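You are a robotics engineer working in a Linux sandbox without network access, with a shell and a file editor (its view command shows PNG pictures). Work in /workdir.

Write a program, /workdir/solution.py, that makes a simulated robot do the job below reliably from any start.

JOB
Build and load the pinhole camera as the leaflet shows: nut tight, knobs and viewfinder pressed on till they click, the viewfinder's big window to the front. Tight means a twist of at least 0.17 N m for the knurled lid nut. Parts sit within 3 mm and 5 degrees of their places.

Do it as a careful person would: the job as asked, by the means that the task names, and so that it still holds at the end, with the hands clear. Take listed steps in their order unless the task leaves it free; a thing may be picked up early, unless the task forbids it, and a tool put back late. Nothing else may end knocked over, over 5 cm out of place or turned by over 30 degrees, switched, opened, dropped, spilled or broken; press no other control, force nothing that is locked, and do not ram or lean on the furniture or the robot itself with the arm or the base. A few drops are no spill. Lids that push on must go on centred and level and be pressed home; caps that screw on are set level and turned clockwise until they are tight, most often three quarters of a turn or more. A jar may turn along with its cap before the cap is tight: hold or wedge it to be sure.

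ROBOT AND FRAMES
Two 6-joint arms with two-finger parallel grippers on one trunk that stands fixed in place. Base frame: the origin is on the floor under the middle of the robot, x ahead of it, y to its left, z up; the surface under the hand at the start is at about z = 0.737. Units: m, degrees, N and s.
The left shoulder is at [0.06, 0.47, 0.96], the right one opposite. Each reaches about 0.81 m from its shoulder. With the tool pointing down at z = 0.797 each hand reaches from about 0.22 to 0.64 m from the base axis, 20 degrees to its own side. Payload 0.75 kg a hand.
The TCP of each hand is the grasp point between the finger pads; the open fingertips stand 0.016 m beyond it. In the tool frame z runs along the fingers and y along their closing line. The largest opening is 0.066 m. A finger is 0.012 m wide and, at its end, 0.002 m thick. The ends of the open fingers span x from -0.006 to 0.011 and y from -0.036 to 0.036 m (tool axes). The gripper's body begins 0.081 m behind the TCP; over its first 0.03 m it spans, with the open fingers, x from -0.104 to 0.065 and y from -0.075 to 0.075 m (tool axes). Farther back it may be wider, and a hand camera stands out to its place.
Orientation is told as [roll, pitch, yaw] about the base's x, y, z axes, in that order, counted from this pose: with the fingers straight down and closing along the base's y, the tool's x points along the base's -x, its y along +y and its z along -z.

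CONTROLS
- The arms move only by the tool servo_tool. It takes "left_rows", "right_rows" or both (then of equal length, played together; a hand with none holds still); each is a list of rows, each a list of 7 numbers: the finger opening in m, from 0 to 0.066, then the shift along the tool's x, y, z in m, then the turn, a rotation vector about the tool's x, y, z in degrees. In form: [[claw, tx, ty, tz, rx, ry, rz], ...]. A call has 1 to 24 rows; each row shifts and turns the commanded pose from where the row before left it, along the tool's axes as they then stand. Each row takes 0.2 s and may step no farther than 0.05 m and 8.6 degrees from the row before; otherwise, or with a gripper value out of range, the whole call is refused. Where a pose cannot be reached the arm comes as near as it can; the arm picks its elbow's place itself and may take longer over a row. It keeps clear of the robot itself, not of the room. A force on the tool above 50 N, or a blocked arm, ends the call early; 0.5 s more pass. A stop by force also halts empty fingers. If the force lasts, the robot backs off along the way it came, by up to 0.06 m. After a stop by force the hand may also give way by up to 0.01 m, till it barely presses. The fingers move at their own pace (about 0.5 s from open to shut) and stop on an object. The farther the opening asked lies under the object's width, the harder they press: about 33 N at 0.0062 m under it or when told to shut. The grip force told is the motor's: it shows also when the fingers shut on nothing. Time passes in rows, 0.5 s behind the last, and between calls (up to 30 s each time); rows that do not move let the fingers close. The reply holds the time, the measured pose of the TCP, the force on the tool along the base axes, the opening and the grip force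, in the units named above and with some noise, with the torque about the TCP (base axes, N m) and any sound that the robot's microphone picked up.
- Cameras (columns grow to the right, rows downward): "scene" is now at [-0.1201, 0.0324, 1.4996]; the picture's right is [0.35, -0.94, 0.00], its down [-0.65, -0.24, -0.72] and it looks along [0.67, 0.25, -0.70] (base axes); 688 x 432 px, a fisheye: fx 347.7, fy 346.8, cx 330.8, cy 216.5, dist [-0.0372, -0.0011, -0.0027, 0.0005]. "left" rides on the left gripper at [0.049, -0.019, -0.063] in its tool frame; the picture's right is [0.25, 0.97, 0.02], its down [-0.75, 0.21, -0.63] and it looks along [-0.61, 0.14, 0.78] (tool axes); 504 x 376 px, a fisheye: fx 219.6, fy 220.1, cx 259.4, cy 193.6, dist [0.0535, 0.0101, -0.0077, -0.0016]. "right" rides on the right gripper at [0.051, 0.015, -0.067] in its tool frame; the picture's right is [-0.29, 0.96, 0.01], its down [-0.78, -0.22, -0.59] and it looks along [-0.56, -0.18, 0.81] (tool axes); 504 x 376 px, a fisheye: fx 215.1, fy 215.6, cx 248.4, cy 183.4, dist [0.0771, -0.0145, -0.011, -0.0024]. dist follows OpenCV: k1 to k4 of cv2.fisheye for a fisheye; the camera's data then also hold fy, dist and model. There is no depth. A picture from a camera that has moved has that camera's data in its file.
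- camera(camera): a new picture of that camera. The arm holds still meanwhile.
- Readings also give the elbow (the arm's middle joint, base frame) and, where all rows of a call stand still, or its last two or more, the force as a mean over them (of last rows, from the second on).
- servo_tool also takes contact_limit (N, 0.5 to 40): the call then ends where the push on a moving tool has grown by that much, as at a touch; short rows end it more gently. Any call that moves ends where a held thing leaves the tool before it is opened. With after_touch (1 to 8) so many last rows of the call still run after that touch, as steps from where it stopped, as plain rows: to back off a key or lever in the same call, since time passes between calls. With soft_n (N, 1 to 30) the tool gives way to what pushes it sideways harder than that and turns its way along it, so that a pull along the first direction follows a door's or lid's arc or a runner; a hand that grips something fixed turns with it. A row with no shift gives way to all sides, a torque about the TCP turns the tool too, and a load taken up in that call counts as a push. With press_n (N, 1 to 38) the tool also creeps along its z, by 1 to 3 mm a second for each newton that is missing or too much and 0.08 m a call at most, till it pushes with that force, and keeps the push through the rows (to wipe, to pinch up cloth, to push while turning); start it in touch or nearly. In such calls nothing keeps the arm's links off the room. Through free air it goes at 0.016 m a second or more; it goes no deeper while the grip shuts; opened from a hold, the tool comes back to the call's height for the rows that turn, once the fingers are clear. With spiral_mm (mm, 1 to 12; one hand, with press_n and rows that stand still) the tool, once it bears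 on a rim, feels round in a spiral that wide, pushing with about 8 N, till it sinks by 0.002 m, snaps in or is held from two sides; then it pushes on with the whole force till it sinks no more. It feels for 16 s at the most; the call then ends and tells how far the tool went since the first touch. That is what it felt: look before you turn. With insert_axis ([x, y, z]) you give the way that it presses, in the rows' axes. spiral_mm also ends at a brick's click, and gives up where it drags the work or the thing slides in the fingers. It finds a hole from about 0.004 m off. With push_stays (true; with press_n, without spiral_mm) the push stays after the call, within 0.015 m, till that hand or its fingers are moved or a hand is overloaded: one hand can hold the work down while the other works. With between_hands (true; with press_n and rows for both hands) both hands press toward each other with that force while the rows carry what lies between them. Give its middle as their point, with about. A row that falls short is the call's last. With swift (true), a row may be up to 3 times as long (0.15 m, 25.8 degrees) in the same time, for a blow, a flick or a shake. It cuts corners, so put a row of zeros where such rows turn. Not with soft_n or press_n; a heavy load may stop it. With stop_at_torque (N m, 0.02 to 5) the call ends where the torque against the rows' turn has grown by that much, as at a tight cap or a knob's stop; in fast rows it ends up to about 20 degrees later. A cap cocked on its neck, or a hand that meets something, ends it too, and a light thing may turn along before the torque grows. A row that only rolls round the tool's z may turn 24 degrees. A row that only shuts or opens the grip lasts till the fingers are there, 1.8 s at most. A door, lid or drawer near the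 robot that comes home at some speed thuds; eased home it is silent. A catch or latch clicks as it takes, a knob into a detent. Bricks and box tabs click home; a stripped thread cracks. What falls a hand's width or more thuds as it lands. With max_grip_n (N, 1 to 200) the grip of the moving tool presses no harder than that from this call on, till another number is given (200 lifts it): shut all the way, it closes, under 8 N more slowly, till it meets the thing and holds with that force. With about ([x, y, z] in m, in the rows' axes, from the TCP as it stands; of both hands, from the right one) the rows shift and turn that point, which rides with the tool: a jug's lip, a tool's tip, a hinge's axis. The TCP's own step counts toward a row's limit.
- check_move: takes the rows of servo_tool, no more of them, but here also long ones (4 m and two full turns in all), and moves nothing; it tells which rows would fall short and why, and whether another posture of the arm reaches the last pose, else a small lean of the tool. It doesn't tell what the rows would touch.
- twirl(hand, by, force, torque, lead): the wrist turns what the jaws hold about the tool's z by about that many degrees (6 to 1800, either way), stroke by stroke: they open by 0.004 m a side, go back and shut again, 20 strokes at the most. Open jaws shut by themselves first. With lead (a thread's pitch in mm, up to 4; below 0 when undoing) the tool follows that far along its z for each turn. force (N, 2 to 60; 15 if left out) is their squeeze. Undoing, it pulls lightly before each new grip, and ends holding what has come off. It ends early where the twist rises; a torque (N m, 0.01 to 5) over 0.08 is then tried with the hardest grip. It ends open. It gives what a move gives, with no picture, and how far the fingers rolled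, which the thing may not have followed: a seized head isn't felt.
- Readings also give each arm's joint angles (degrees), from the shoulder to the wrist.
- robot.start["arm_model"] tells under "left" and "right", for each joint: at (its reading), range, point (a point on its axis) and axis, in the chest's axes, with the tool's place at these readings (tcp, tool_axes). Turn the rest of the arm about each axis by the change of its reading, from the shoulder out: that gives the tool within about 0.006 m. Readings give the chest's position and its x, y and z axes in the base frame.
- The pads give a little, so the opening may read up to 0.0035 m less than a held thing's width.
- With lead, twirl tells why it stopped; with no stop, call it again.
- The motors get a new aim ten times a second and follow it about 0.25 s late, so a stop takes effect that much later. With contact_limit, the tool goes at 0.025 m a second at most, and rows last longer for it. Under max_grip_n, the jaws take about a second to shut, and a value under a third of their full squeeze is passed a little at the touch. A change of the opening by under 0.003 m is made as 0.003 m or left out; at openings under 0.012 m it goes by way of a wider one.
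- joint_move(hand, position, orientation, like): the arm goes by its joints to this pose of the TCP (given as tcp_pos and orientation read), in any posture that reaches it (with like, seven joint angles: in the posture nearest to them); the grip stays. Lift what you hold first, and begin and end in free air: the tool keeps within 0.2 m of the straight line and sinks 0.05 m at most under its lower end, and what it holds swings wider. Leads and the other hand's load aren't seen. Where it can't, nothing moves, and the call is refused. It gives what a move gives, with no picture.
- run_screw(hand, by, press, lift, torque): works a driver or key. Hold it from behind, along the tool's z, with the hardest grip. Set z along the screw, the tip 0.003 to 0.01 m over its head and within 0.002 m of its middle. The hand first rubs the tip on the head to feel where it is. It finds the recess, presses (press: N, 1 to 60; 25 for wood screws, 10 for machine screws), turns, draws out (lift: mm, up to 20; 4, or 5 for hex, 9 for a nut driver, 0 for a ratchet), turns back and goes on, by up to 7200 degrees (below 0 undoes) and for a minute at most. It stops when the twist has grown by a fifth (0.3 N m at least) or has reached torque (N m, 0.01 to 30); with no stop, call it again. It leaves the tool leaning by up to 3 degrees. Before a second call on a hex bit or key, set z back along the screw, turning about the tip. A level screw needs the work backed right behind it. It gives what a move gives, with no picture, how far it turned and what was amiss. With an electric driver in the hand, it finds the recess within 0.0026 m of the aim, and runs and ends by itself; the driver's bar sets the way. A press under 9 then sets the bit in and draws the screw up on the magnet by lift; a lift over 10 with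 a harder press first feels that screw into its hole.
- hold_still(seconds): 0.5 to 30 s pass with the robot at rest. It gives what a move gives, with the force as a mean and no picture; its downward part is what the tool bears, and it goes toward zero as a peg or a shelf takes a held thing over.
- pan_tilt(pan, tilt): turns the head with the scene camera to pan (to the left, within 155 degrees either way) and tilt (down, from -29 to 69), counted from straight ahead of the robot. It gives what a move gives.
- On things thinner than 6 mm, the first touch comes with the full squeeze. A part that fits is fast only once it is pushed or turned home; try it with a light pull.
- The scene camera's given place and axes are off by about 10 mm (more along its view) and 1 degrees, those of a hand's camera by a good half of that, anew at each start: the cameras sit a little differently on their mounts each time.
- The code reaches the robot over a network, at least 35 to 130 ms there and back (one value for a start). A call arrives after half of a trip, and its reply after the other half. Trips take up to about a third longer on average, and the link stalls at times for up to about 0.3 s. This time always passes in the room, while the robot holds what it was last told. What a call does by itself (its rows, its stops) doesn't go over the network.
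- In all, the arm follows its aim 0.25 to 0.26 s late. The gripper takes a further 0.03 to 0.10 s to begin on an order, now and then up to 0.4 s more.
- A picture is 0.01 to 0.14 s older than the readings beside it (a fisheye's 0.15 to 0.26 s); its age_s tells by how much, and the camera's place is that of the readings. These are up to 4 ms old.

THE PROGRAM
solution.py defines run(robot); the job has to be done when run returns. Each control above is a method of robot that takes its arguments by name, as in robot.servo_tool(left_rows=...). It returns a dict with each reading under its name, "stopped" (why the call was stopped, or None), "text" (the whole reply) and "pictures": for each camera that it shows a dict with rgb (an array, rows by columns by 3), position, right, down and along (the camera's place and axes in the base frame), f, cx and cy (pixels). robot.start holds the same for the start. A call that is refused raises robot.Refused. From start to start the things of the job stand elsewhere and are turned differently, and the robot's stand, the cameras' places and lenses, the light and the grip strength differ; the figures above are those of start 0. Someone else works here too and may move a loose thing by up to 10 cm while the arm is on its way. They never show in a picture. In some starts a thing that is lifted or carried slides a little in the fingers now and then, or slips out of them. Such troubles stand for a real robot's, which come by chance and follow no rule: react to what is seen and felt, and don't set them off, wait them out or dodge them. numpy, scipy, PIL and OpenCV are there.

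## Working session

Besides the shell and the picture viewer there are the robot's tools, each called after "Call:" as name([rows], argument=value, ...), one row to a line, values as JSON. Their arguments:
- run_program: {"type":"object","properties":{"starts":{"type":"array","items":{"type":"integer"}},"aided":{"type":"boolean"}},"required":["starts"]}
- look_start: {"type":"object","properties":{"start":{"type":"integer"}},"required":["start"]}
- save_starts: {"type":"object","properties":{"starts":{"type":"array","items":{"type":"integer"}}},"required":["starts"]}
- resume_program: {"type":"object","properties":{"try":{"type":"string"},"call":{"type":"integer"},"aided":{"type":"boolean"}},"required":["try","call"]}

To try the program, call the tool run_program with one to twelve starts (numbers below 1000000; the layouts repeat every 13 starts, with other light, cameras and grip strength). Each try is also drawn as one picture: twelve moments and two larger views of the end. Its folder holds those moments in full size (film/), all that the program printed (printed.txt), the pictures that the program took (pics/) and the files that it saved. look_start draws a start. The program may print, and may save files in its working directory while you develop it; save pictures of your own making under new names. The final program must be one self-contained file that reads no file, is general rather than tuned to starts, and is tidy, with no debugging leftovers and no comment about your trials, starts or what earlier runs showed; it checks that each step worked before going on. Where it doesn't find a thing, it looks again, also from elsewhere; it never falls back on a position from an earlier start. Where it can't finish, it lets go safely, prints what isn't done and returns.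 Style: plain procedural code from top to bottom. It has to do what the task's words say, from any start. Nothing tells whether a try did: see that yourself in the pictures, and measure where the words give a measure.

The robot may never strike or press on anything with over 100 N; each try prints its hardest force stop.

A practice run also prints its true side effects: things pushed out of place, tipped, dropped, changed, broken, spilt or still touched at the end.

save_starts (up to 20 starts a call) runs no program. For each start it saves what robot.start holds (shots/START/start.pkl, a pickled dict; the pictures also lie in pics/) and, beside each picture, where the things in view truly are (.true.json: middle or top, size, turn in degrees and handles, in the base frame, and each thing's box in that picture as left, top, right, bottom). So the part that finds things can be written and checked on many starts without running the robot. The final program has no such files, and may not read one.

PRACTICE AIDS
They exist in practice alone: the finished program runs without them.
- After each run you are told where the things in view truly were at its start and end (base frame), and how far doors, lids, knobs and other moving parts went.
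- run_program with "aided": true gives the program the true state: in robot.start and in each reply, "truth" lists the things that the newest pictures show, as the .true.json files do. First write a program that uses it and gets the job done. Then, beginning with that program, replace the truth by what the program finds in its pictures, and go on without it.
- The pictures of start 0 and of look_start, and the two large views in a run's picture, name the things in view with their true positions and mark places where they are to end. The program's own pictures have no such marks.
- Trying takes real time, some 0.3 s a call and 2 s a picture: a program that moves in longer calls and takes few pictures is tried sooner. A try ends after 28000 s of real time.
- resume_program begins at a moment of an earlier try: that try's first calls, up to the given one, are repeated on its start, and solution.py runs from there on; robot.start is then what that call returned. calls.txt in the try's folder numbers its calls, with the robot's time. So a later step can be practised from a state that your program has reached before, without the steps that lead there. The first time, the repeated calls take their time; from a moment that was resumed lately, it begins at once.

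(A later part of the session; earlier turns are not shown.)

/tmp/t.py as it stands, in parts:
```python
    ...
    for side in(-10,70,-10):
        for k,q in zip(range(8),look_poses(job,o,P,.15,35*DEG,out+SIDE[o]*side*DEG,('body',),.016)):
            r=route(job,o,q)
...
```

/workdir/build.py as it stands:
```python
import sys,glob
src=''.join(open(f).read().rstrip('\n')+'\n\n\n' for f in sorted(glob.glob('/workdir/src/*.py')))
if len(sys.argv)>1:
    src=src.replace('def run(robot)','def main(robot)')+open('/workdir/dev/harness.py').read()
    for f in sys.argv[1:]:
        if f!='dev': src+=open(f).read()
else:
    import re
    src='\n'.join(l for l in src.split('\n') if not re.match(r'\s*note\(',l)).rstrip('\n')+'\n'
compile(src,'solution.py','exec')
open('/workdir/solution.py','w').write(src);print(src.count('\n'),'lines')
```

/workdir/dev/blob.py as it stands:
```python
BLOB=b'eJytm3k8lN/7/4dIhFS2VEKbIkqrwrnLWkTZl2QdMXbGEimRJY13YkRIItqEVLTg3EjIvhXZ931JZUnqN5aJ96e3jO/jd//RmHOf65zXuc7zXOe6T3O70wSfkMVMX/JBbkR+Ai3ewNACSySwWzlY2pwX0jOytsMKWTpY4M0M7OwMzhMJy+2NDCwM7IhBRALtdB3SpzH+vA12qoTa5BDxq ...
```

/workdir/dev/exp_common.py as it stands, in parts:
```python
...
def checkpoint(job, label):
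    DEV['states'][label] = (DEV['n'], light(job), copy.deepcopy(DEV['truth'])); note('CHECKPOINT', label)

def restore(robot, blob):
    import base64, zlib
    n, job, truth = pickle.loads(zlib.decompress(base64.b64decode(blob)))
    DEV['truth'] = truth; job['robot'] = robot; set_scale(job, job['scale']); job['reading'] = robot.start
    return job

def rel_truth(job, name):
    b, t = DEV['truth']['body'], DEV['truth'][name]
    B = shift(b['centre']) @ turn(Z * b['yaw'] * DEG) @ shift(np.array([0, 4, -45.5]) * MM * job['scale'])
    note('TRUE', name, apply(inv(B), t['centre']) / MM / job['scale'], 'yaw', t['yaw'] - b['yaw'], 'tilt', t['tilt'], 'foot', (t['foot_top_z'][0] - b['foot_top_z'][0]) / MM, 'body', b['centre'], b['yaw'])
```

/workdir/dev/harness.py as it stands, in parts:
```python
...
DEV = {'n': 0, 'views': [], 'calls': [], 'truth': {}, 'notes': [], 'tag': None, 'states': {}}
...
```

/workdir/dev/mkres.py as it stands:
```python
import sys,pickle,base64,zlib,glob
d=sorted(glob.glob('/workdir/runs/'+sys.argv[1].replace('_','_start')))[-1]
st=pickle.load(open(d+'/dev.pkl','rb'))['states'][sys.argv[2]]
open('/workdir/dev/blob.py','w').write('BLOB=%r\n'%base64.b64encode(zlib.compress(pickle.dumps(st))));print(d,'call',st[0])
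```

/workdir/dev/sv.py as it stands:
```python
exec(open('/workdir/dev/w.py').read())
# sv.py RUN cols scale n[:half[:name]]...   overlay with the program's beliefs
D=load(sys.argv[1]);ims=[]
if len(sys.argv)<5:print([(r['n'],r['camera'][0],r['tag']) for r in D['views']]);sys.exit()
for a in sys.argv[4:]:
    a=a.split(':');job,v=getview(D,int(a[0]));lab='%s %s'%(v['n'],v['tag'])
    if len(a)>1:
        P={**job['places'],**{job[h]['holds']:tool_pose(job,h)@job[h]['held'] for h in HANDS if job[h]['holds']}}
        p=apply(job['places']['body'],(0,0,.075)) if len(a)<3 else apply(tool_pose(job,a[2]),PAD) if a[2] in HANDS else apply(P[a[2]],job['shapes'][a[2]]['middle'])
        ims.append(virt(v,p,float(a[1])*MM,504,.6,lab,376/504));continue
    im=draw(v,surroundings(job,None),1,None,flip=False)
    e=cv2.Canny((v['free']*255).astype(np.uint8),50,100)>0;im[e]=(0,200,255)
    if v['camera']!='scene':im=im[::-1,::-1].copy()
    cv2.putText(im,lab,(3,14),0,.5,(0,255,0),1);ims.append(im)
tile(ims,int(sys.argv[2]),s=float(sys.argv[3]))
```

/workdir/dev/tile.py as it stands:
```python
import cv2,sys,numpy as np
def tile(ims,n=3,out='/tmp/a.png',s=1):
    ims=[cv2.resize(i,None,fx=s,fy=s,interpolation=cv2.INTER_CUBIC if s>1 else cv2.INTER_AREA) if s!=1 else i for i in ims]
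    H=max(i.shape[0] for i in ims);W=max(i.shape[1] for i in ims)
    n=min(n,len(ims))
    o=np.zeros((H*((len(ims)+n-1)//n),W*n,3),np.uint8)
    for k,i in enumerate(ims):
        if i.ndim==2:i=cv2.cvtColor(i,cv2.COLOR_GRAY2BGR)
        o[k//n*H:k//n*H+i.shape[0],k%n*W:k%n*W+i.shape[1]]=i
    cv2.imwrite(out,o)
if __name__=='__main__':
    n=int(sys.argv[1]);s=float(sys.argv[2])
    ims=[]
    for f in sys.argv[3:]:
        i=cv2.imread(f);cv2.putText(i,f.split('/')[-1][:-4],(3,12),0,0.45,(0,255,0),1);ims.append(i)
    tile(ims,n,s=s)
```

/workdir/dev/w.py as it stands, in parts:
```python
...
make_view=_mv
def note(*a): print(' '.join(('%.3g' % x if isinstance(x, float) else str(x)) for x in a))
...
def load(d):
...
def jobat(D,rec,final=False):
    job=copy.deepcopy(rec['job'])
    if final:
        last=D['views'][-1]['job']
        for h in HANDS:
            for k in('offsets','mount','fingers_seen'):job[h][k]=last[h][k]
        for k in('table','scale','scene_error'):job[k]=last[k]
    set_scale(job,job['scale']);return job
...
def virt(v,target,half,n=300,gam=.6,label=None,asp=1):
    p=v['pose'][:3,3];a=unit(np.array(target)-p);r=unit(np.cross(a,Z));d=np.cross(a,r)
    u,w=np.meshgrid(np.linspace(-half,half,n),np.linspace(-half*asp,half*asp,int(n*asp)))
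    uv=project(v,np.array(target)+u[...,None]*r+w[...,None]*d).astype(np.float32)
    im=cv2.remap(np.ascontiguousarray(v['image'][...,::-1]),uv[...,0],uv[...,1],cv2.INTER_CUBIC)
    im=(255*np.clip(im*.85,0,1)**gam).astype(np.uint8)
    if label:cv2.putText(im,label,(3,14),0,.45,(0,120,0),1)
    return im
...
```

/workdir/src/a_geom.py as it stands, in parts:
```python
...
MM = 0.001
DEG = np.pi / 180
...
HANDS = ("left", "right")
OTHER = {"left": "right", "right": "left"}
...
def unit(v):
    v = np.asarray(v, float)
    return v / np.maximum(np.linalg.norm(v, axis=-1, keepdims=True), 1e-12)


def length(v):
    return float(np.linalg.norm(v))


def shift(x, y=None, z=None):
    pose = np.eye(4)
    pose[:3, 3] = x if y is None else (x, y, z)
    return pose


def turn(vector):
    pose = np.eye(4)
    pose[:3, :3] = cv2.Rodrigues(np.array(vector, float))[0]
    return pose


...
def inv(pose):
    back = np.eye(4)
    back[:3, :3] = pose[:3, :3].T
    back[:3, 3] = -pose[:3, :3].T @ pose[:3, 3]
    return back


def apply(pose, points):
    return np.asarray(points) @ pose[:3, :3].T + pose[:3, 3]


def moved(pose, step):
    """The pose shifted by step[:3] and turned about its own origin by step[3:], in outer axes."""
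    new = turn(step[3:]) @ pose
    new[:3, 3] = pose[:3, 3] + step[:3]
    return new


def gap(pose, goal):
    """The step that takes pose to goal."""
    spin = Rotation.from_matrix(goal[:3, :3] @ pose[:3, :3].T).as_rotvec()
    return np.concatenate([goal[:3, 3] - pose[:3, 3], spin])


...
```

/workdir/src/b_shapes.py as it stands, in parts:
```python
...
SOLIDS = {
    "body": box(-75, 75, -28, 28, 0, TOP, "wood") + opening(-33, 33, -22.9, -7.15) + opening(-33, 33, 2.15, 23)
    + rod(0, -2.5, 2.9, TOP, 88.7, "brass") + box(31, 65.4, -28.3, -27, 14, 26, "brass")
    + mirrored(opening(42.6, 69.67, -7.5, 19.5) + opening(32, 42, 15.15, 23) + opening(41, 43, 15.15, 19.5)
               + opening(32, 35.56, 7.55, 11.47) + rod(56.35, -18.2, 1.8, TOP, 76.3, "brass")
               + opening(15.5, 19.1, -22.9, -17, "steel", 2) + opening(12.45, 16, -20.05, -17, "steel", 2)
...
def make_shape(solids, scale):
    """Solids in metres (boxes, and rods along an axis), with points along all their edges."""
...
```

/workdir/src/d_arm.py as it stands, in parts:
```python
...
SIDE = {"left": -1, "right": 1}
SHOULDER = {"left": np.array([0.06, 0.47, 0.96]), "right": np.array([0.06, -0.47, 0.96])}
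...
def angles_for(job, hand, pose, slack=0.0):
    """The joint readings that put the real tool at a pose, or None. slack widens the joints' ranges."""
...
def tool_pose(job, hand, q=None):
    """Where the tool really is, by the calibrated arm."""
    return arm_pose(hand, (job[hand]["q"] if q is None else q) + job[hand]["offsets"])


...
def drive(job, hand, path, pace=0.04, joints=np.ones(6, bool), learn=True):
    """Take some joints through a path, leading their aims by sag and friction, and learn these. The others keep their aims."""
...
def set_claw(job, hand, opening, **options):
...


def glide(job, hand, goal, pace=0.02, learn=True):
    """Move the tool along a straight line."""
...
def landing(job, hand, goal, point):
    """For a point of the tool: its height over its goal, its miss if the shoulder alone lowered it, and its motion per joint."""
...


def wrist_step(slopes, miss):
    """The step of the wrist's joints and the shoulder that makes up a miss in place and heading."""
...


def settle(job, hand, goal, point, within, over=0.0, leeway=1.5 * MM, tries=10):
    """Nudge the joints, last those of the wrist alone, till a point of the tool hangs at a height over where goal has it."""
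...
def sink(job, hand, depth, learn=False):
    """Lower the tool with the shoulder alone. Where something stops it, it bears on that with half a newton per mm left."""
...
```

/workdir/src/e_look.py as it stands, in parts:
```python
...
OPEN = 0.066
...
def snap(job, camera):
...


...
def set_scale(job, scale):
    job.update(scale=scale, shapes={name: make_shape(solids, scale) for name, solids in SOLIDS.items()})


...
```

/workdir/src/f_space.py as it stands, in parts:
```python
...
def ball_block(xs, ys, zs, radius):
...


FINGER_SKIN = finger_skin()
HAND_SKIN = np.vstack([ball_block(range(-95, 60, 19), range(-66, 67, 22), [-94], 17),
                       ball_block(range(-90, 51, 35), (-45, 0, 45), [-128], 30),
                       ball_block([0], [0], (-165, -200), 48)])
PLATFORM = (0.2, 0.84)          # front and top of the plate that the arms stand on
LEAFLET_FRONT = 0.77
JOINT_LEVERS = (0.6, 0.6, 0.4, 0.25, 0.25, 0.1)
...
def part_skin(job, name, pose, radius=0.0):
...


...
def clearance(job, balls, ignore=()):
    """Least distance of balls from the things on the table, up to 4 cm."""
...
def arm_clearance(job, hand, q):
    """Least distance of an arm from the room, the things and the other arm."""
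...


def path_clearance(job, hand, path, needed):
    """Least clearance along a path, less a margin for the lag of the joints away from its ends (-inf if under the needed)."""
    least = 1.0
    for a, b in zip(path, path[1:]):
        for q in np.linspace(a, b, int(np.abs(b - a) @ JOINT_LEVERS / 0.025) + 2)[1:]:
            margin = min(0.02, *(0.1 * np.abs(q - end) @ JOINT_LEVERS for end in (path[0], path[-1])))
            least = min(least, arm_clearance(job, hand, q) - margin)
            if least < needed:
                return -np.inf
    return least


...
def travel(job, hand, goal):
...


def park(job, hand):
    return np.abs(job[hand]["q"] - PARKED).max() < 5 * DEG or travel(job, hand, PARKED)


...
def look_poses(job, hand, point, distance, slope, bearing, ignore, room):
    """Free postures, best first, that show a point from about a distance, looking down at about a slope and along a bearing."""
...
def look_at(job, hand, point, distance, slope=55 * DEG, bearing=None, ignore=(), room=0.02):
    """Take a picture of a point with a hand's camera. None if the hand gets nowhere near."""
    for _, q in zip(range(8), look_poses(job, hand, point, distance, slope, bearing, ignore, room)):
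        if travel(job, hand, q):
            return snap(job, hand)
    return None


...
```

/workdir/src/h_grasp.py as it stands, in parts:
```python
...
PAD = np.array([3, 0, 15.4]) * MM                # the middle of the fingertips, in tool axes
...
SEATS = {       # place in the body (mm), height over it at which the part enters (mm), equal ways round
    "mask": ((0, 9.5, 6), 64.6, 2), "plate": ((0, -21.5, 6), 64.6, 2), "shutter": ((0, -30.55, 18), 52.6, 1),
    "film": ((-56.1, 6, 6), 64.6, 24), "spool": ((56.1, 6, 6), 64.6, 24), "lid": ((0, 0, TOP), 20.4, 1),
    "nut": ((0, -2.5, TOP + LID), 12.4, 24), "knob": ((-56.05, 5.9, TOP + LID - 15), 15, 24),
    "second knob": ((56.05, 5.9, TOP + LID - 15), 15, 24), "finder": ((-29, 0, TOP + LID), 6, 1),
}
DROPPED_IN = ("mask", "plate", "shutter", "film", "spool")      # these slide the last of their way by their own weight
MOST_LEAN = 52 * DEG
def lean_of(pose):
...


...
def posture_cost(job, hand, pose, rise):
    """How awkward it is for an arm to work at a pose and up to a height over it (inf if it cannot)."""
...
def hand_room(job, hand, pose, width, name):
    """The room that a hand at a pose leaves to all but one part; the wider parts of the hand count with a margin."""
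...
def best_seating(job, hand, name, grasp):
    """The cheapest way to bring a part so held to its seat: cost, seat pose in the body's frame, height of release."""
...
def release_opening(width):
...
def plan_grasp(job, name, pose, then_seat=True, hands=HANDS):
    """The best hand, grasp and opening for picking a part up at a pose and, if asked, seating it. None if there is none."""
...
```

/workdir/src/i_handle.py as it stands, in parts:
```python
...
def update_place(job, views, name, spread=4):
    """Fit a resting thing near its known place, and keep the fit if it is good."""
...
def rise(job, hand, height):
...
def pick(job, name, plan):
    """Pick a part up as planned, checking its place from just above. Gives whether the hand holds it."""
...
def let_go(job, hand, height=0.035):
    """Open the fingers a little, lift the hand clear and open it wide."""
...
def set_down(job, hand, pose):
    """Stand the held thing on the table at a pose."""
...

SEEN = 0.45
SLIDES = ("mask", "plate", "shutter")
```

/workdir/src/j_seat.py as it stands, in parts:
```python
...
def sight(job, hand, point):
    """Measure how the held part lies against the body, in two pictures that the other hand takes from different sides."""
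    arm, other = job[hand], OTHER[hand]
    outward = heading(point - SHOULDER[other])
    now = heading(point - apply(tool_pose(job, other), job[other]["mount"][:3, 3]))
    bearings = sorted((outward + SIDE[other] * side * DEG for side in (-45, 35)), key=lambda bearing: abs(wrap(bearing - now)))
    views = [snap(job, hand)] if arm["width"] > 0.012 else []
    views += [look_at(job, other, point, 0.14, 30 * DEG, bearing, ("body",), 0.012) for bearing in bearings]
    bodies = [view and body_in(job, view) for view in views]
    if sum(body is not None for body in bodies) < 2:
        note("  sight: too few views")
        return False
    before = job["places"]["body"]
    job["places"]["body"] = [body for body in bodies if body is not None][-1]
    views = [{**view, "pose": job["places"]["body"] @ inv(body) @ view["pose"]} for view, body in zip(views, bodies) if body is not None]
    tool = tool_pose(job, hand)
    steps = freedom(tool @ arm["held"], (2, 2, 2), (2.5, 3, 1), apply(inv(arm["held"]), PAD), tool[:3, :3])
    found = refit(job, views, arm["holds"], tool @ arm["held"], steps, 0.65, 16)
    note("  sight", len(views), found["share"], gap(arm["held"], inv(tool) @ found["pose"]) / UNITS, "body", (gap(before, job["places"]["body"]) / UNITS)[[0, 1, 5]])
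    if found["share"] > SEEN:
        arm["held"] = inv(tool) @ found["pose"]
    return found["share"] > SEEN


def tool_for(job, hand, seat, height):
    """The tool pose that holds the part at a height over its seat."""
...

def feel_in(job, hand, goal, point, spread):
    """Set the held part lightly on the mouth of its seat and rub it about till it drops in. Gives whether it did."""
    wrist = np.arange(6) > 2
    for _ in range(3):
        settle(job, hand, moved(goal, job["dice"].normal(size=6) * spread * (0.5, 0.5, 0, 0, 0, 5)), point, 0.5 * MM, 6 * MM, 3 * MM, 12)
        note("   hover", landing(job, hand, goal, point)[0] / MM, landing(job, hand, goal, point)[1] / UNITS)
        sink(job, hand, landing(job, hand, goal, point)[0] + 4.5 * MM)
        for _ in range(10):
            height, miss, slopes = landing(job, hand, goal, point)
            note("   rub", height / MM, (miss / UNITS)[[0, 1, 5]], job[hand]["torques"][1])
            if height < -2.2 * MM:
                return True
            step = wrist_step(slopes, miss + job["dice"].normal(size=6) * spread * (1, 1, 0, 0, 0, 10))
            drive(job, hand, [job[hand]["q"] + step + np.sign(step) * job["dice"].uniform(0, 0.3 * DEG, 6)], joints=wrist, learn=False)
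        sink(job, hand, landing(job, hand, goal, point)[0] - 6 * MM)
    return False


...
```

View /workdir/runs/017_start1/film.png

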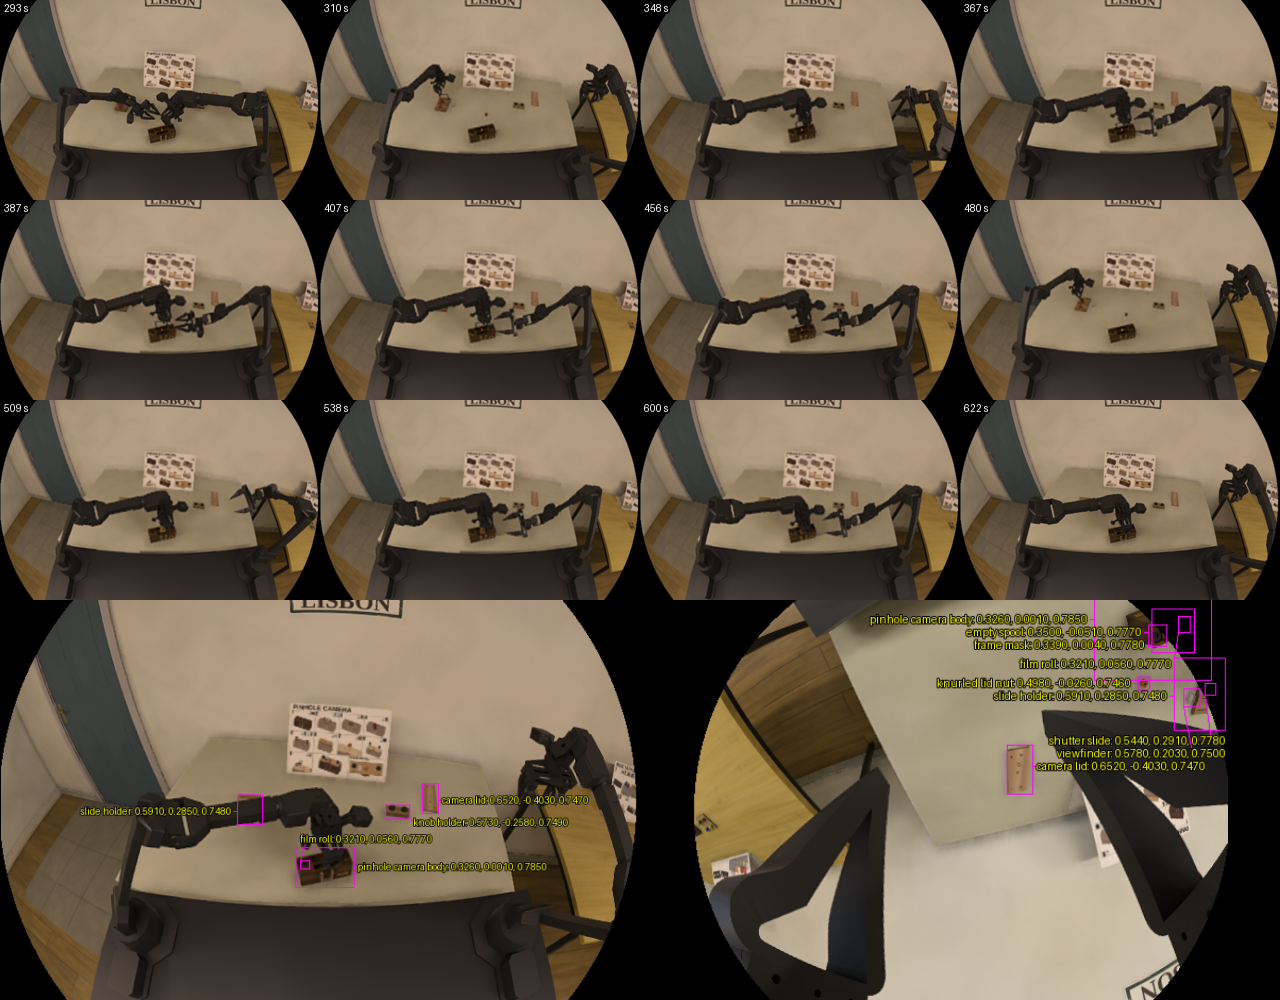

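View /tmp/a.png

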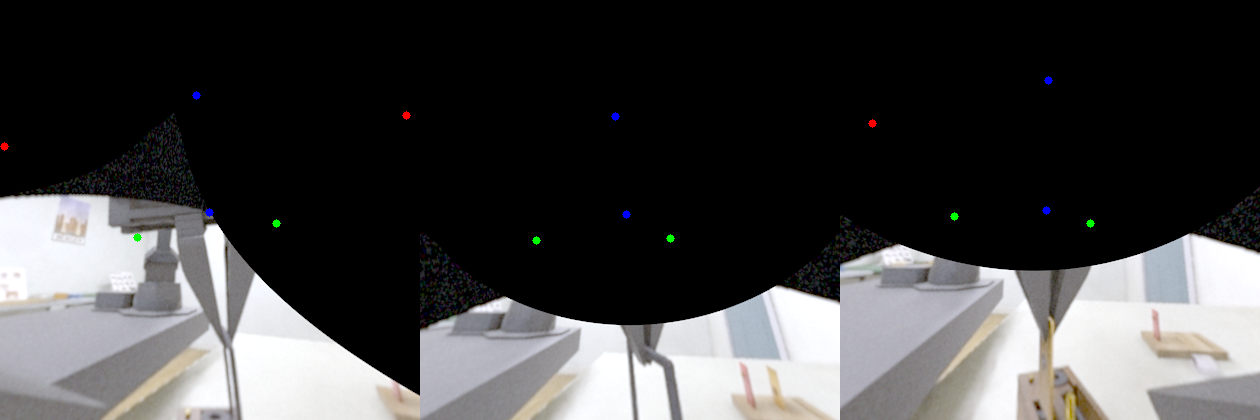

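```bash
cd /workdir && python3 - <<'E'
exec(open('/workdir/dev/w.py').read())
ims=[]
for r in ('013_0','013_3'):
  D=load(r)
  st=pickle.load(open('shots/%s/start.pkl'%r[4:],'rb'))
  job=jobat(D,D['views'][0],True);v=make_view(job,'scene',st['pictures']['scene'])
  for h in HANDS:
    T=tool_pose(job,h);c=apply(T,(-.02,0,-.09));im=virt(v,c,.13,380,.4)
    p=v['pose'][:3,3];a=unit(c-p);rr=unit(np.cross(a,Z));d=np.cross(a,rr)
    def P(x):
        w=apply(T,np.array(x)*MM)-p;w=w/(w@a)*length(c-p);return (int((w@rr/.13+1)*190),int((w@d/.13+1)*190))
    for (x0,x1,y,z),col in(((-104,65,75,-81),(0,0,255)),((-35,35,75,-81),(0,160,0)),((-104,-35,24,-105),(255,0,0)),((0,8,33,15),(0,160,0))):
        cv2.polylines(im,[np.array([P((x0,-y,z)),P((x1,-y,z)),P((x1,y,z)),P((x0,y,z))])],True,col,1)
    ims.append(im)
tile(ims,4)
E
```

```text
(no output)
```

View /tmp/a.png

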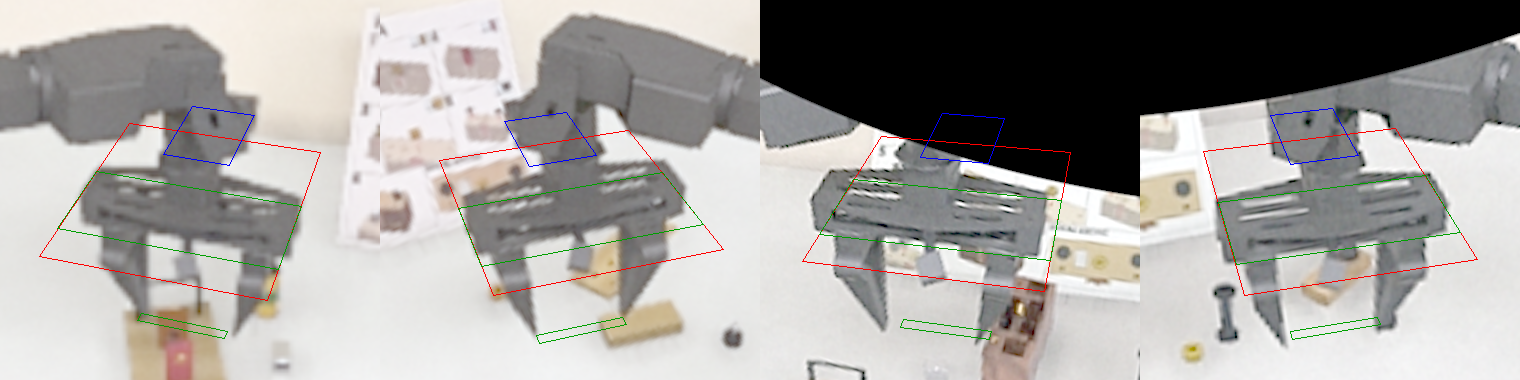

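```bash
cd /workdir && python3 - <<'E'
s=open('src/f_space.py').read()
a=s.index('HAND_SKIN = '); b=s.index('PLATFORM =')
s=s[:a]+'''HAND_SKIN = np.vstack([ball_block((-14, 14), range(-63, 64, 21), (-97, -122), 20),       # the fingers' rail
                       ball_block((-82, -50), (-10, 10), (-103, -132), 26),               # the block on its back
                       ball_block([45], (-12, 12), [-98], 22), ball_block([0], [0], (-160, -200), 48)])
'''+s[b:]
s=s.replace('''    for _, q in zip(range(8), look_poses(job, hand, point, distance, slope, bearing, ignore, room)):
        if travel(job, hand, q):
            return snap(job, hand)
    return None''','''    for _ in range(2):
        for _, q in zip(range(4), look_poses(job, hand, point, distance, slope, bearing, ignore, room)):
            if travel(job, hand, q):
                return snap(job, hand)
        park(job, hand)
    return None''')
open('src/f_space.py','w').write(s)
s=open('src/j_seat.py').read()
s=s.replace('for side in (-45, 35)','for side in (-10, 70)').replace('0.14, 30 * DEG, bearing, ("body",), 0.012','0.15, 30 * DEG, bearing, ("body",), 0.016')
open('src/j_seat.py','w').write(s)
E
sed -i 's/35\*DEG,out/30*DEG,out/' /tmp/t.py; python3 /tmp/t.py
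```

```text
left film 0.4  | k0 n8 b-6 s28 d180 | k0 n8 b71 s30 d150 | k0 n8 b-6 s28 d180 True 1.1s
left spool 0.6  | k0 n8 b-6 s28 d150 | k1 n8 b71 s30 d150 | k0 n8 b-6 s28 d150 True 0.8s
left mask 0.7  | k0 n8 b-6 s28 d180 | k0 n8 b71 s30 d150 | k0 n8 b-6 s28 d180 True 1.0s
left plate 0.6  | k0 n8 b-6 s28 d180 | k7 nNone b86 s30 d150 | k2 n8 b-4 s27 d220 True 2.0s
left lid 0.0  | k0 n8 b-19 s27 d180 | k0 n8 b71 s30 d150 | k0 n8 b-19 s27 d180 True 0.9s
left knob 0.0  | k0 n2 b-4 s27 d219 | k0 n8 b71 s30 d150 | k0 n8 b-6 s28 d220 True 1.0s
left finder 0.1  | k0 n8 b-19 s27 d180 | k0 n8 b71 s30 d150 | k0 n8 b-19 s27 d180 True 1.0s
right film 0.6  | k2 n8 b-7 s29 d220 | k1 n8 b71 s27 d150 | k2 n8 b-7 s29 d220 True 2.3s
right spool 0.3  | k0 n8 b-4 s30 d180 | k0 n8 b71 s27 d149 | k0 n8 b-4 s30 d180 True 0.9s
right mask 0.7  | k0 n8 b-10 s32 d220 | k7 n8 b73 s31 d179 | k0 n8 b-10 s32 d220 True 1.8s
right plate 0.6  | k0 n8 b-10 s32 d220 | k7 nNone b75 s20 d150 | k7 nNone b0 s20 d219 False 2.9s
right lid 0.0  | k0 n8 b-10 s32 d180 | k2 n8 b73 s31 d149 | k0 n8 b-10 s32 d180 True 1.4s
right knob 0.1  | k0 n8 b-7 s29 d179 | k0 n8 b71 s27 d150 | k0 n8 b-7 s29 d179 True 0.9s
right finder 0.1  | k0 n2 b-7 s29 d219 | k0 n8 b71 s27 d149 | k0 n8 b-20 s29 d180 True 0.8s
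```

```bash
cd /workdir && python3 - <<'E'
s=open('src/f_space.py').read()
a=s.index('def path_clearance('); b=s.index('def park(')
s=s[:a]+'''def is_clear(job, hand, a, b, ends, wanted):
    """Whether the joints can go straight from a to b with the wanted room, or near the path's ends with what these have."""
    for q in job["dice"].permutation(np.linspace(a, b, int(np.abs(b - a) @ JOINT_LEVERS / 0.022) + 2)):
        if arm_clearance(job, hand, q) < min(wanted, *(room - 3 * MM + 3 * wanted * np.abs(q - end) @ JOINT_LEVERS for end, room in ends)):
            return False
    return True


def raised(job, hand, q, height):
    """The joint angles with the wrist lifted, and drawn in where the arm is too short, the tool keeping its direction."""
    pose = tool_pose(job, hand, q)
    inward = unit((SHOULDER[hand] - pose[:3, 3]) * (1, 1, 0))
    for pull in (0, 0.15, 0.3, 0.5):
        lifted = angles_for(job, hand, shift(height * (Z + pull * inward)) @ pose, 3 * DEG)
        if lifted is not None and np.abs(lifted - q).max() < 60 * DEG:
            return lifted
    return q - np.array([0, 1.7 * height, 0, 0, 0, 0])


def withdrawn(job, hand, q, height, back, aside):
    """The joint angles with the hand drawn back toward its shoulder, lifted, and swung toward its own side."""
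    pose = tool_pose(job, hand, q)
    nearer = angles_for(job, hand, shift(back * unit((SHOULDER[hand] + 0.2 * X - pose[:3, 3]) * (1, 1, 0))) @ pose, 3 * DEG)
    q = raised(job, hand, nearer if nearer is not None and np.abs(nearer - q).max() < 80 * DEG else q, height)
    return q - np.array([2 * aside, 0, 0, 0, 0, 0])


DETOURS = [(0.05, 0, 0), (0.1, 0, 0), (0.01, 0.06, 0), (0.01, 0, 0.05), (0.16, 0, 0), (0.05, 0.07, 0), (0.06, 0, 0.07),
           (0.03, 0.13, 0), (0.02, 0, 0.14), (0.1, 0.15, 0), (0.12, 0, 0.14), (0.06, 0.1, 0.15)]


def route(job, hand, goal):
    """A path to joint angles, higher or wider where the direct one passes close to something. None if all are blocked."""
    start = job[hand]["q"]
    ends = [(q, arm_clearance(job, hand, q)) for q in (start, goal)]
    for wanted in (0.035, 0.02, 0.008):
        if is_clear(job, hand, start, goal, ends, wanted):
            return [(start + goal) / 2, goal]
        corners = ([], [])
        for detour in DETOURS:
            for side, end in enumerate((start, goal)):
                corner = withdrawn(job, hand, end, *detour)
                if is_clear(job, hand, end, corner, ends, wanted):
                    corners[side].append(corner)
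                    for partner in corners[1 - side]:
                        first, second = (partner, corner) if side else (corner, partner)
                        if is_clear(job, hand, first, second, ends, wanted):
                            return [first] * 3 + [second] * 3 + [(second + 2 * goal) / 3, goal]
    note("  no path", hand)
    return None


def travel(job, hand, goal):
    path = None if goal is None else route(job, hand, goal)
    return path is not None and drive(job, hand, path)


'''+s[b:]
open('src/f_space.py','w').write(s)
E
python3 /tmp/t.py
```

```text
left film 0.4  | k0 n8 b-6 s28 d180 | k0 n8 b71 s30 d150 | k0 n8 b-6 s28 d180 True 0.7s
left spool 0.6  | k0 n8 b-6 s28 d150 | k0 n8 b68 s28 d149 | k0 n8 b-6 s28 d150 True 0.9s
left mask 0.7  | k0 n8 b-6 s28 d180 | k0 n8 b71 s30 d150 | k0 n8 b-6 s28 d180 True 1.4s
left plate 0.6  | k0 n8 b-6 s28 d180 | k0 n8 b68 s28 d179 | k0 n8 b-6 s28 d180 True 1.5s
left lid 0.0  | k0 n8 b-19 s27 d180 | k0 n8 b71 s30 d150 | k0 n8 b-19 s27 d180 True 1.2s
left knob 0.0  | k0 n8 b-4 s27 d219 | k0 n8 b71 s30 d150 | k0 n8 b-6 s28 d220 True 0.8s
left finder 0.1  | k0 n8 b-19 s27 d180 | k0 n8 b71 s30 d150 | k0 n8 b-19 s27 d180 True 0.7s
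right film 0.6  | k0 n8 b-4 s30 d150 | k0 n8 b70 s30 d149 | k0 n8 b-4 s30 d150 True 1.3s
right spool 0.3  | k0 n8 b-4 s30 d180 | k0 n8 b71 s27 d149 | k0 n8 b-4 s30 d180 True 0.7s
right mask 0.7  | k0 n8 b-10 s32 d220 | k0 n8 b71 s27 d149 | k0 n8 b-10 s32 d220 True 1.4s
right plate 0.6  | k0 n8 b-10 s32 d220 | k0 n8 b71 s27 d150 | k0 n8 b-10 s32 d220 True 2.1s
right lid 0.0  | k0 n8 b-10 s32 d180 | k0 n8 b71 s27 d150 | k0 n8 b-10 s32 d180 True 1.7s
right knob 0.1  | k0 n8 b-7 s29 d179 | k0 n8 b71 s27 d150 | k0 n8 b-7 s29 d179 True 0.9s
right finder 0.1  | k0 n8 b-7 s29 d219 | k0 n8 b71 s27 d149 | k0 n8 b-20 s29 d180 True 1.1s
```

```bash
cd /workdir && tail -2 runs/017_start1/calls.txt | cut -c1-200 && python3 - <<'E'
s=open('src/e_look.py').read()
s=s.replace('''    job.update(scale=scale, shapes={name: make_shape(solids, scale) for name, solids in SOLIDS.items()})
''','''    """Make all shapes at the kit's size; the body's includes the parts fitted on its outside."""
    body = SOLIDS["body"] + [(axis, np.add(low, SEATS[name][0]), np.add(high, SEATS[name][0]), paint)
                             for name in job["fitted"] if name not in INSIDE for axis, low, high, paint in SOLIDS[name]]
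    job.update(scale=scale, shapes={name: make_shape(solids, scale) for name, solids in {**SOLIDS, "body": body}.items()})
''')
open('src/e_look.py','w').write(s)
s=open('src/h_grasp.py').read()
s=s.replace('''DROPPED_IN = ("mask", "plate", "shutter", "film", "spool")      #''','''INSIDE = ("mask", "plate", "film", "spool")
DROPPED_IN = (*INSIDE, "shutter")               #''')
open('src/h_grasp.py','w').write(s)
s=open('src/j_seat.py').read()
a=s.index('def feel_in(')
s=s[:a]+'''def rub(job, hand, goal, point, spread, depth):
    """Bear lightly on what is under a point of the tool and rub about till it has sunk by a depth. Gives whether it has."""
    sink(job, hand, landing(job, hand, goal, point)[0] + depth + 2.3 * MM)
    for attempt in range(11):
        height, miss, slopes = landing(job, hand, goal, point)
        note("   rub", height / MM, (miss / UNITS)[[0, 1, 5]], job[hand]["torques"][1])
        if height < -depth or attempt == 10:
            return height < -depth
        step = wrist_step(slopes, miss + job["dice"].normal(size=6) * spread * (1, 1, 0, 0, 0, 10))
        step += np.sign(step) * job["dice"].uniform(0, 0.3 * DEG, 6)
        step[1] = -(height + depth + 2.3 * MM + 0.2 * MM * attempt) / slopes[2, 1]
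        drive(job, hand, [job[hand]["q"] + step], joints=step != 0, learn=False)


def feel_in(job, hand, goal, point, spread):
    """Land the held part on the mouth of its seat a few times till it drops in. Gives whether it did."""
    for _ in range(3):
        settle(job, hand, moved(goal, job["dice"].normal(size=6) * spread * (0.5, 0.5, 0, 0, 0, 5)), point, 0.5 * MM, 6 * MM, 3 * MM, 12)
        note("   hover", landing(job, hand, goal, point)[0] / MM, landing(job, hand, goal, point)[1] / UNITS)
        if rub(job, hand, goal, point, spread, 2.2 * MM):
            return True
        sink(job, hand, landing(job, hand, goal, point)[0] - 6 * MM)
    return False


def off_seat(job, hand, seat):
    """The step from its seat to where the held part is, in the body's axes."""
    return gap(seat, inv(job["places"]["body"]) @ tool_pose(job, hand) @ job[hand]["held"])


def enter(job, hand, seat, entry):
    """Get the held part's foot into the mouth of its seat, which lies at a height. Gives whether it is seen to be in."""
    arm = job[hand]
    mouth = apply(job["places"]["body"], seat[:3, 3] + (entry + 0.008) * Z)
    for attempt in range(4):
        settle(job, hand, tool_for(job, hand, seat, entry), arm["held"][:3, 3], 3 * MM, 11 * MM, 4 * MM)
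        if not sight(job, hand, mouth):
            continue
        settle(job, hand, tool_for(job, hand, seat, entry), arm["held"][:3, 3], 2 * MM, 10 * MM, 4 * MM)
        if feel_in(job, hand, tool_for(job, hand, seat, entry), arm["held"][:3, 3], (0.3 + 0.25 * attempt) * MM):
            sink(job, hand, off_seat(job, hand, seat)[2] - entry + 7 * MM)
            sight(job, hand, mouth)
            off = off_seat(job, hand, seat)
            note("  entered", off / UNITS, entry / MM)
            if length(off[:2]) < 2.5 * MM and off[2] < entry - 1.5 * MM:
                return True
    return False


def lower(job, hand, seat, height):
    """Slide the held part down to a height over its seat, rubbing where it sticks. Gives whether it got there."""
    start = off_seat(job, hand, seat)[2]
    for level in np.linspace(start, height, int(abs(start - height) / 0.011) + 2)[1:]:
        glide(job, hand, tool_for(job, hand, seat, level), 0.003, learn=False)
        note("  lower", level / MM, off_seat(job, hand, seat) / UNITS, job[hand]["torques"][1])
        if off_seat(job, hand, seat)[2] > level + 5 * MM:
            if not rub(job, hand, tool_for(job, hand, seat, level + 5 * MM), job[hand]["held"][:3, 3], 0.5 * MM, 0):
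                return False
    return True


def tamp(job, hand, name, tool):
    """Push a part that was let go in its seat down with the fingertips, feeling whether its top lies low enough."""
    top = np.array(SEATS[name][0]) * job["scale"] * MM + job["shapes"][name]["high"] * Z
    aside = 16 * MM * np.sign(apply(inv(job["places"]["body"]), SHOULDER[hand])[0]) * X * (name == "mask")
    goal = shift(apply(job["places"]["body"], top + aside + 2 * MM * Z) - apply(tool, PAD)) @ tool
    goal = shift(5 * MM * np.sin(lean_of(tool)) * Z) @ goal
    set_claw(job, hand, 0 if name in SLIDES else 0.014)
    for _ in range(2):
        glide(job, hand, shift(8 * MM * Z) @ goal, 0.004, learn=False)
        settle(job, hand, goal, PAD, MM, 7 * MM, 4 * MM, 6)
        down = rub(job, hand, goal, PAD, MM, 0)
        rise(job, hand, 0.02)
        if down:
            break
    set_claw(job, hand, OPEN)
    return down


def drop_in(job, hand, seat, drop):
    """Lower a slide or a reel that has entered, let it go just over its seat and see that it is down."""
    arm, name = job[hand], job[hand]["holds"]
    if not lower(job, hand, seat, drop + 2 * MM):
        return False
    tool = tool_for(job, hand, seat, drop)
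    if name not in SLIDES:
        settle(job, hand, tool, apply(arm["held"], job["shapes"][name]["high"] * Z), 0.5 * MM, MM, 2 * MM)
    let_go(job, hand, 0.02)
    update_place(job, [snap(job, hand)], "body")
    return tamp(job, hand, name, tool)


def lay_lid(job, hand, seat):
    """Lower the lid on the stud, feel for the pins and let it go."""
    pins = 5.7 * MM * job["scale"]
    if not lower(job, hand, seat, pins + 3 * MM):
        return False
    point = job[hand]["held"][:3, 3]
    if not any(rub(job, hand, tool_for(job, hand, seat, pins), point, spread * MM, pins - 1.8 * MM) for spread in (0.3, 0.8, 1.2)):
        return False
    let_go(job, hand)
    return True


UNITS = np.repeat([MM, DEG], 3)
'''
open('src/j_seat.py','w').write(s)
E
cat > dev/exp_m2.py <<'E'
def insert(job, hand):
    arm = job[hand]; name = arm['holds']
    cost, seat, drop = best_seating(job, hand, name, {'pose': inv(arm['held']), 'width': arm['held_width']})
    entry = SEATS[name][1] * job['scale'] * MM; job['seat'] = seat
    note('seat', name, cost, drop, travel(job, hand, angles_for(job, hand, tool_for(job, hand, seat, entry + .014), 5 * DEG)))
    if name == 'nut':
        settle(job, hand, tool_for(job, hand, seat, entry), arm["held"][:3, 3], 3 * MM, 11 * MM, 4 * MM)
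        sight(job, hand, apply(job["places"]["body"], seat[:3, 3] + (entry + 0.008) * Z)); rel_truth(job, name)
        checkpoint(job, 'nut over')
        goal = tool_for(job, hand, seat, entry); point = arm["held"][:3, 3]
        settle(job, hand, goal, point, 0.5 * MM, 6 * MM, 3 * MM, 12)
        rub(job, hand, goal, point, .3 * MM, 2.2 * MM); snap(job, OTHER[hand]); rel_truth(job, name)
        return False
    if not enter(job, hand, seat, entry): return False
    ok = drop_in(job, hand, seat, drop) if name in DROPPED_IN else lay_lid(job, hand, seat)
    job['fitted'].append(name); set_scale(job, job['scale'])
    update_place(job, [snap(job, hand)], 'body'); rel_truth(job, name); note('done', name, ok)
    return ok

def main(robot):
    job = restore(robot, BLOB)
    for name in ('shutter', 'lid', 'nut'):
        checkpoint(job, name); DEV['tag'] = name
        plan = plan_grasp(job, name, job['places'][name])
        note('plan', name, plan['hand'], plan['cost'], plan['pose'][:3, 3] / MM, plan['pose'][:3, 2] / DEG)
        if not pick(job, name, plan): break
        if not insert(job, plan['hand']): break
    checkpoint(job, 'end')
E
python3 dev/mkres.py 017_1 end; python3 build.py dev/exp_common.py dev/blob.py dev/exp_m2.py
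cat > /tmp/t2.py <<'E'
exec(open('/workdir/dev/w.py').read())
D=load('017_1');job=jobat(D,D['views'][-1])
for name in('shutter','lid','nut','knob','second knob','finder'):
    t=time.time();p=plan_grasp(job,name,job['places'][name]);print(name,p and (p['hand'],p['cost'],lean_of(job['places'][name]@p['pose'])/DEG),time.time()-t)
E
python3 /tmp/t2.py
```

```text
315 619.8 s servo_tool
316 621.8 s servo_tool
/workdir/runs/017_start1 call 169
1473 lines
shutter ('left', np.float64(0.06974995345252183), 0.0) 0.1645979881286621
lid ('right', np.float64(0.6508655086762943), 0.0) 0.32178711891174316
nut None 0.30434226989746094
knob ('right', np.float64(0.3865071166988878), 7.500000000000012) 0.38486146926879883
second knob ('right', np.float64(0.025596184680611422), 0.0) 0.2622513771057129
finder ('left', np.float64(0.3870024883657153), 7.500000000000012) 0.13890314102172852
```

```bash
cd /workdir && python3 - <<'E'
s=open('src/i_handle.py').read()
s=s.replace('''SEEN = 0.45''','''def free_spots(job, hand, name, pose, grasp, wanted):
    """Places on the table, nearest to a wanted one first, where a hand can stand a part that now rests at a pose."""
    upright = shift(*-pose[:2, 3], job["table"] - part_skin(job, name, pose)[:, 2].min()) @ pose
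    points = np.mgrid[0.27:0.62:0.03, -0.5:0.51:0.03].reshape(2, -1).T
    for x, y in points[np.argsort(np.linalg.norm(points - wanted, axis=1))]:
        spots = [shift(x, y, 0) @ turn(Z * yaw * DEG) @ upright for yaw in range(0, 360, 30)]
        costs = [posture_cost(job, hand, spot @ grasp["pose"], 0.03) for spot in spots]
        for cost, spot in sorted(zip(costs, spots), key=lambda option: option[0])[:3]:
            skin = part_skin(job, name, spot)
            if cost < np.inf and skin[:, 0].min() > 0.26 and clearance(job, skin, (name,)) > 0.035 and not at_work_spot(skin):
                if hand_room(job, hand, spot @ grasp["pose"], release_opening(grasp["width"]), name) > 0.008:
                    yield spot


def at_work_spot(points):
    """Whether points lie where the body is worked on."""
    return bool(np.all(np.abs(apply(inv(WORK_SPOT), points[:, :3])[:, :2]) < (0.115, 0.06), 1).any())


def move_part(job, name, wanted=None):
    """Stand a part somewhere else: near a wanted place, or else within easy reach. Gives whether that worked."""
    pose = job["places"][name]
    plan = plan_grasp(job, name, pose, False)
    if plan is None:
        return False
    hand = plan["hand"]
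    spot = next(free_spots(job, hand, name, pose, plan, wanted or (0.38, -0.2 * SIDE[hand])), None)
    note("move", name, hand, plan["cost"], None if spot is None else spot[:3, 3] / MM)
    return spot is not None and pick(job, name, plan) and set_down(job, hand, spot)


WORK_SPOT = shift(0.33, 0, 0) @ turn(Z * -75 * DEG)
SEEN = 0.45''')
open('src/i_handle.py','w').write(s)
s=open('dev/exp_m2.py').read()
s=s.replace("""        note('plan'""","""        if plan is None: move_part(job, name); plan = plan_grasp(job, name, job['places'][name])
        note('plan'""")
open('dev/exp_m2.py','w').write(s)
E
python3 build.py dev/exp_common.py dev/blob.py dev/exp_m2.py
```

```text
1506 lines
```

Call:
resume_program(try="runs/017_start1", call=316, aided=true)

```text
start 1: the program ran to its end; ended at 732 s after 57 calls; force stops 0; side effects: pin shutter is still touched; picture: runs/018_start1/film.png
truly, at the start (base frame, m): pinhole camera body middle [0.374, 0.069, 0.785], turned -111.0 degrees; film roll middle [0.61, 0.034, 0.771], turned -104.0 degrees; empty spool middle [0.424, -0.004, 0.771], turned 93.0 degrees; frame mask middle [0.632, 0.28, 0.776], turned 83.0 degrees; pinhole plate middle [0.586, 0.286, 0.776], turned -97.0 degrees; shutter slide middle [0.542, 0.292, 0.778], turned -98.0 degrees; camera lid middle [0.652, -0.403, 0.747], turned -11.0 degrees; winding knob middle [0.577, -0.236, 0.758], turned 46.0 degrees; winding knob middle [0.569, -0.28, 0.758], turned 76.0 degrees; viewfinder middle [0.578, 0.203, 0.75], turned -105.0 degrees; slide holder middle [0.588, 0.286, 0.748], turned -97.0 degrees; knob holder middle [0.573, -0.258, 0.749], turned -100.0 degrees
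truly, at the end (base frame, m): pinhole camera body middle [0.327, -0.001, 0.785], turned -74.0 degrees; film roll middle [0.32, 0.054, 0.777], turned -5.0 degrees; empty spool middle [0.351, -0.051, 0.777], turned 83.0 degrees; frame mask middle [0.359, 0.007, 0.816], turned 145.0 degrees; pinhole plate middle [0.31, -0.005, 0.778], turned -74.0 degrees; shutter slide middle [0.298, -0.013, 0.836], turned -74.0 degrees; camera lid middle [0.652, -0.403, 0.747], turned -11.0 degrees; knurled lid nut middle [0.498, -0.026, 0.746], turned 40.0 degrees; viewfinder middle [0.578, 0.203, 0.75], turned -105.0 degrees; knob holder middle [0.573, -0.258, 0.749], turned -100.0 degrees; slide holder middle [0.599, 0.293, 0.748], turned -87.0 degrees
```

```bash
cd /workdir && ./n 018_1 | cut -c1-130 | head -130
```

```text
0 CHECKPOINT shutter
0 plan shutter left 0.0663 [3 0 73.7] [0 0 -57.3]
2   place shutter 0.527 173 [10 1.5 0.9] [-4.1 -7.2 9.2]
9   closed shutter 2.9 3.99 [-1.1 0.6 -0.5]
11 seat shutter 0.0195 0 True
18   sight 2 0.454 [-4 -0.8 5.4 1.7 2.2 0.9] body [1.4 -2 0.9]
21    hover 4.7 [-0.1 0 0 0.1 0.2 -0.4]
22    rub -0.121 [0.1 0.1 -0.4] -4.62
23    rub -0.101 [-0.5 1.3 0] -5.15
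24    rub -0.193 [-0.5 0.9 -0.5] -3.15
25    rub -0.523 [-0.2 0.1 0.2] -3.24
26    rub -0.669 [0.9 0.2 -0.3] -3.26
27    rub -0.615 [0.4 0.1 0.4] -4.8
28    rub -0.676 [1.3 0.5 0.1] -4.73
29    rub -0.627 [0.4 0.1 -0.3] -4.82
30    rub -0.742 [0.3 -0.2 0.1] -2.99
31    rub -0.729 [0.2 0.4 -0.3] -5.75
32    rub -0.606 [0 0.7 0.5] -4.61
36    hover 8.37 [-0.1 0.4 0 -0.5 0.4 0.3]
37    rub -3.4 [0.3 3.1 0.2] -1.66
43   sight 2 0.436 [-1.5 1.3 2.1 -1.3 -1.1 -1.1] body [-1 -0.7 -0.6]
43   entered [1 -1.9 47.2 0.7 0.3 0.4] 52.5
44   lower 38.2 [2.4 -2.1 42.9 0 -0.4 0.2] -5.72
45   lower 29.2 [5.7 -1.4 43.2 0.1 -1.4 0.1] -9.45
46    rub 9.04 [1.4 4.2 -0.1] -6.32
47    rub 8.63 [1.2 2.4 -0.6] -4.77
48    rub 7.87 [2 0.3 0.1] -5.66
49    rub 7.89 [1.8 0.3 0.5] -5.6
50    rub 7.74 [1.1 0.3 0.3] -7.56
51    rub 7.75 [1 0.3 -0.5] -6.42
52    rub 7.83 [-0.2 0.7 0.3] -7.29
53    rub 7.82 [-0.2 0.7 -0.5] -5.63
54    rub 7.79 [0.6 0.9 -0.2] -5.83
55    rub 7.78 [0.6 1.1 0.7] -5.84
56    rub 7.69 [0.6 1.2 0.6] -8.25
57   place body 0.807 377 [0.1 0.9 1.1] [0 -0.4 0.4]
57 TRUE shutter [3.5 -35.3 96.6] yaw 0 tilt 2 foot 62 body [0.3 0 0.8] -74
57 done shutter False
57 CHECKPOINT end
57 cpu 3.77
```

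```bash
cd /workdir; python3 dev/sv.py 018_1 3 .9 2 14 18 2:60:shutter 14:60:shutter 18:60:shutter
```

```text
(no output)
```

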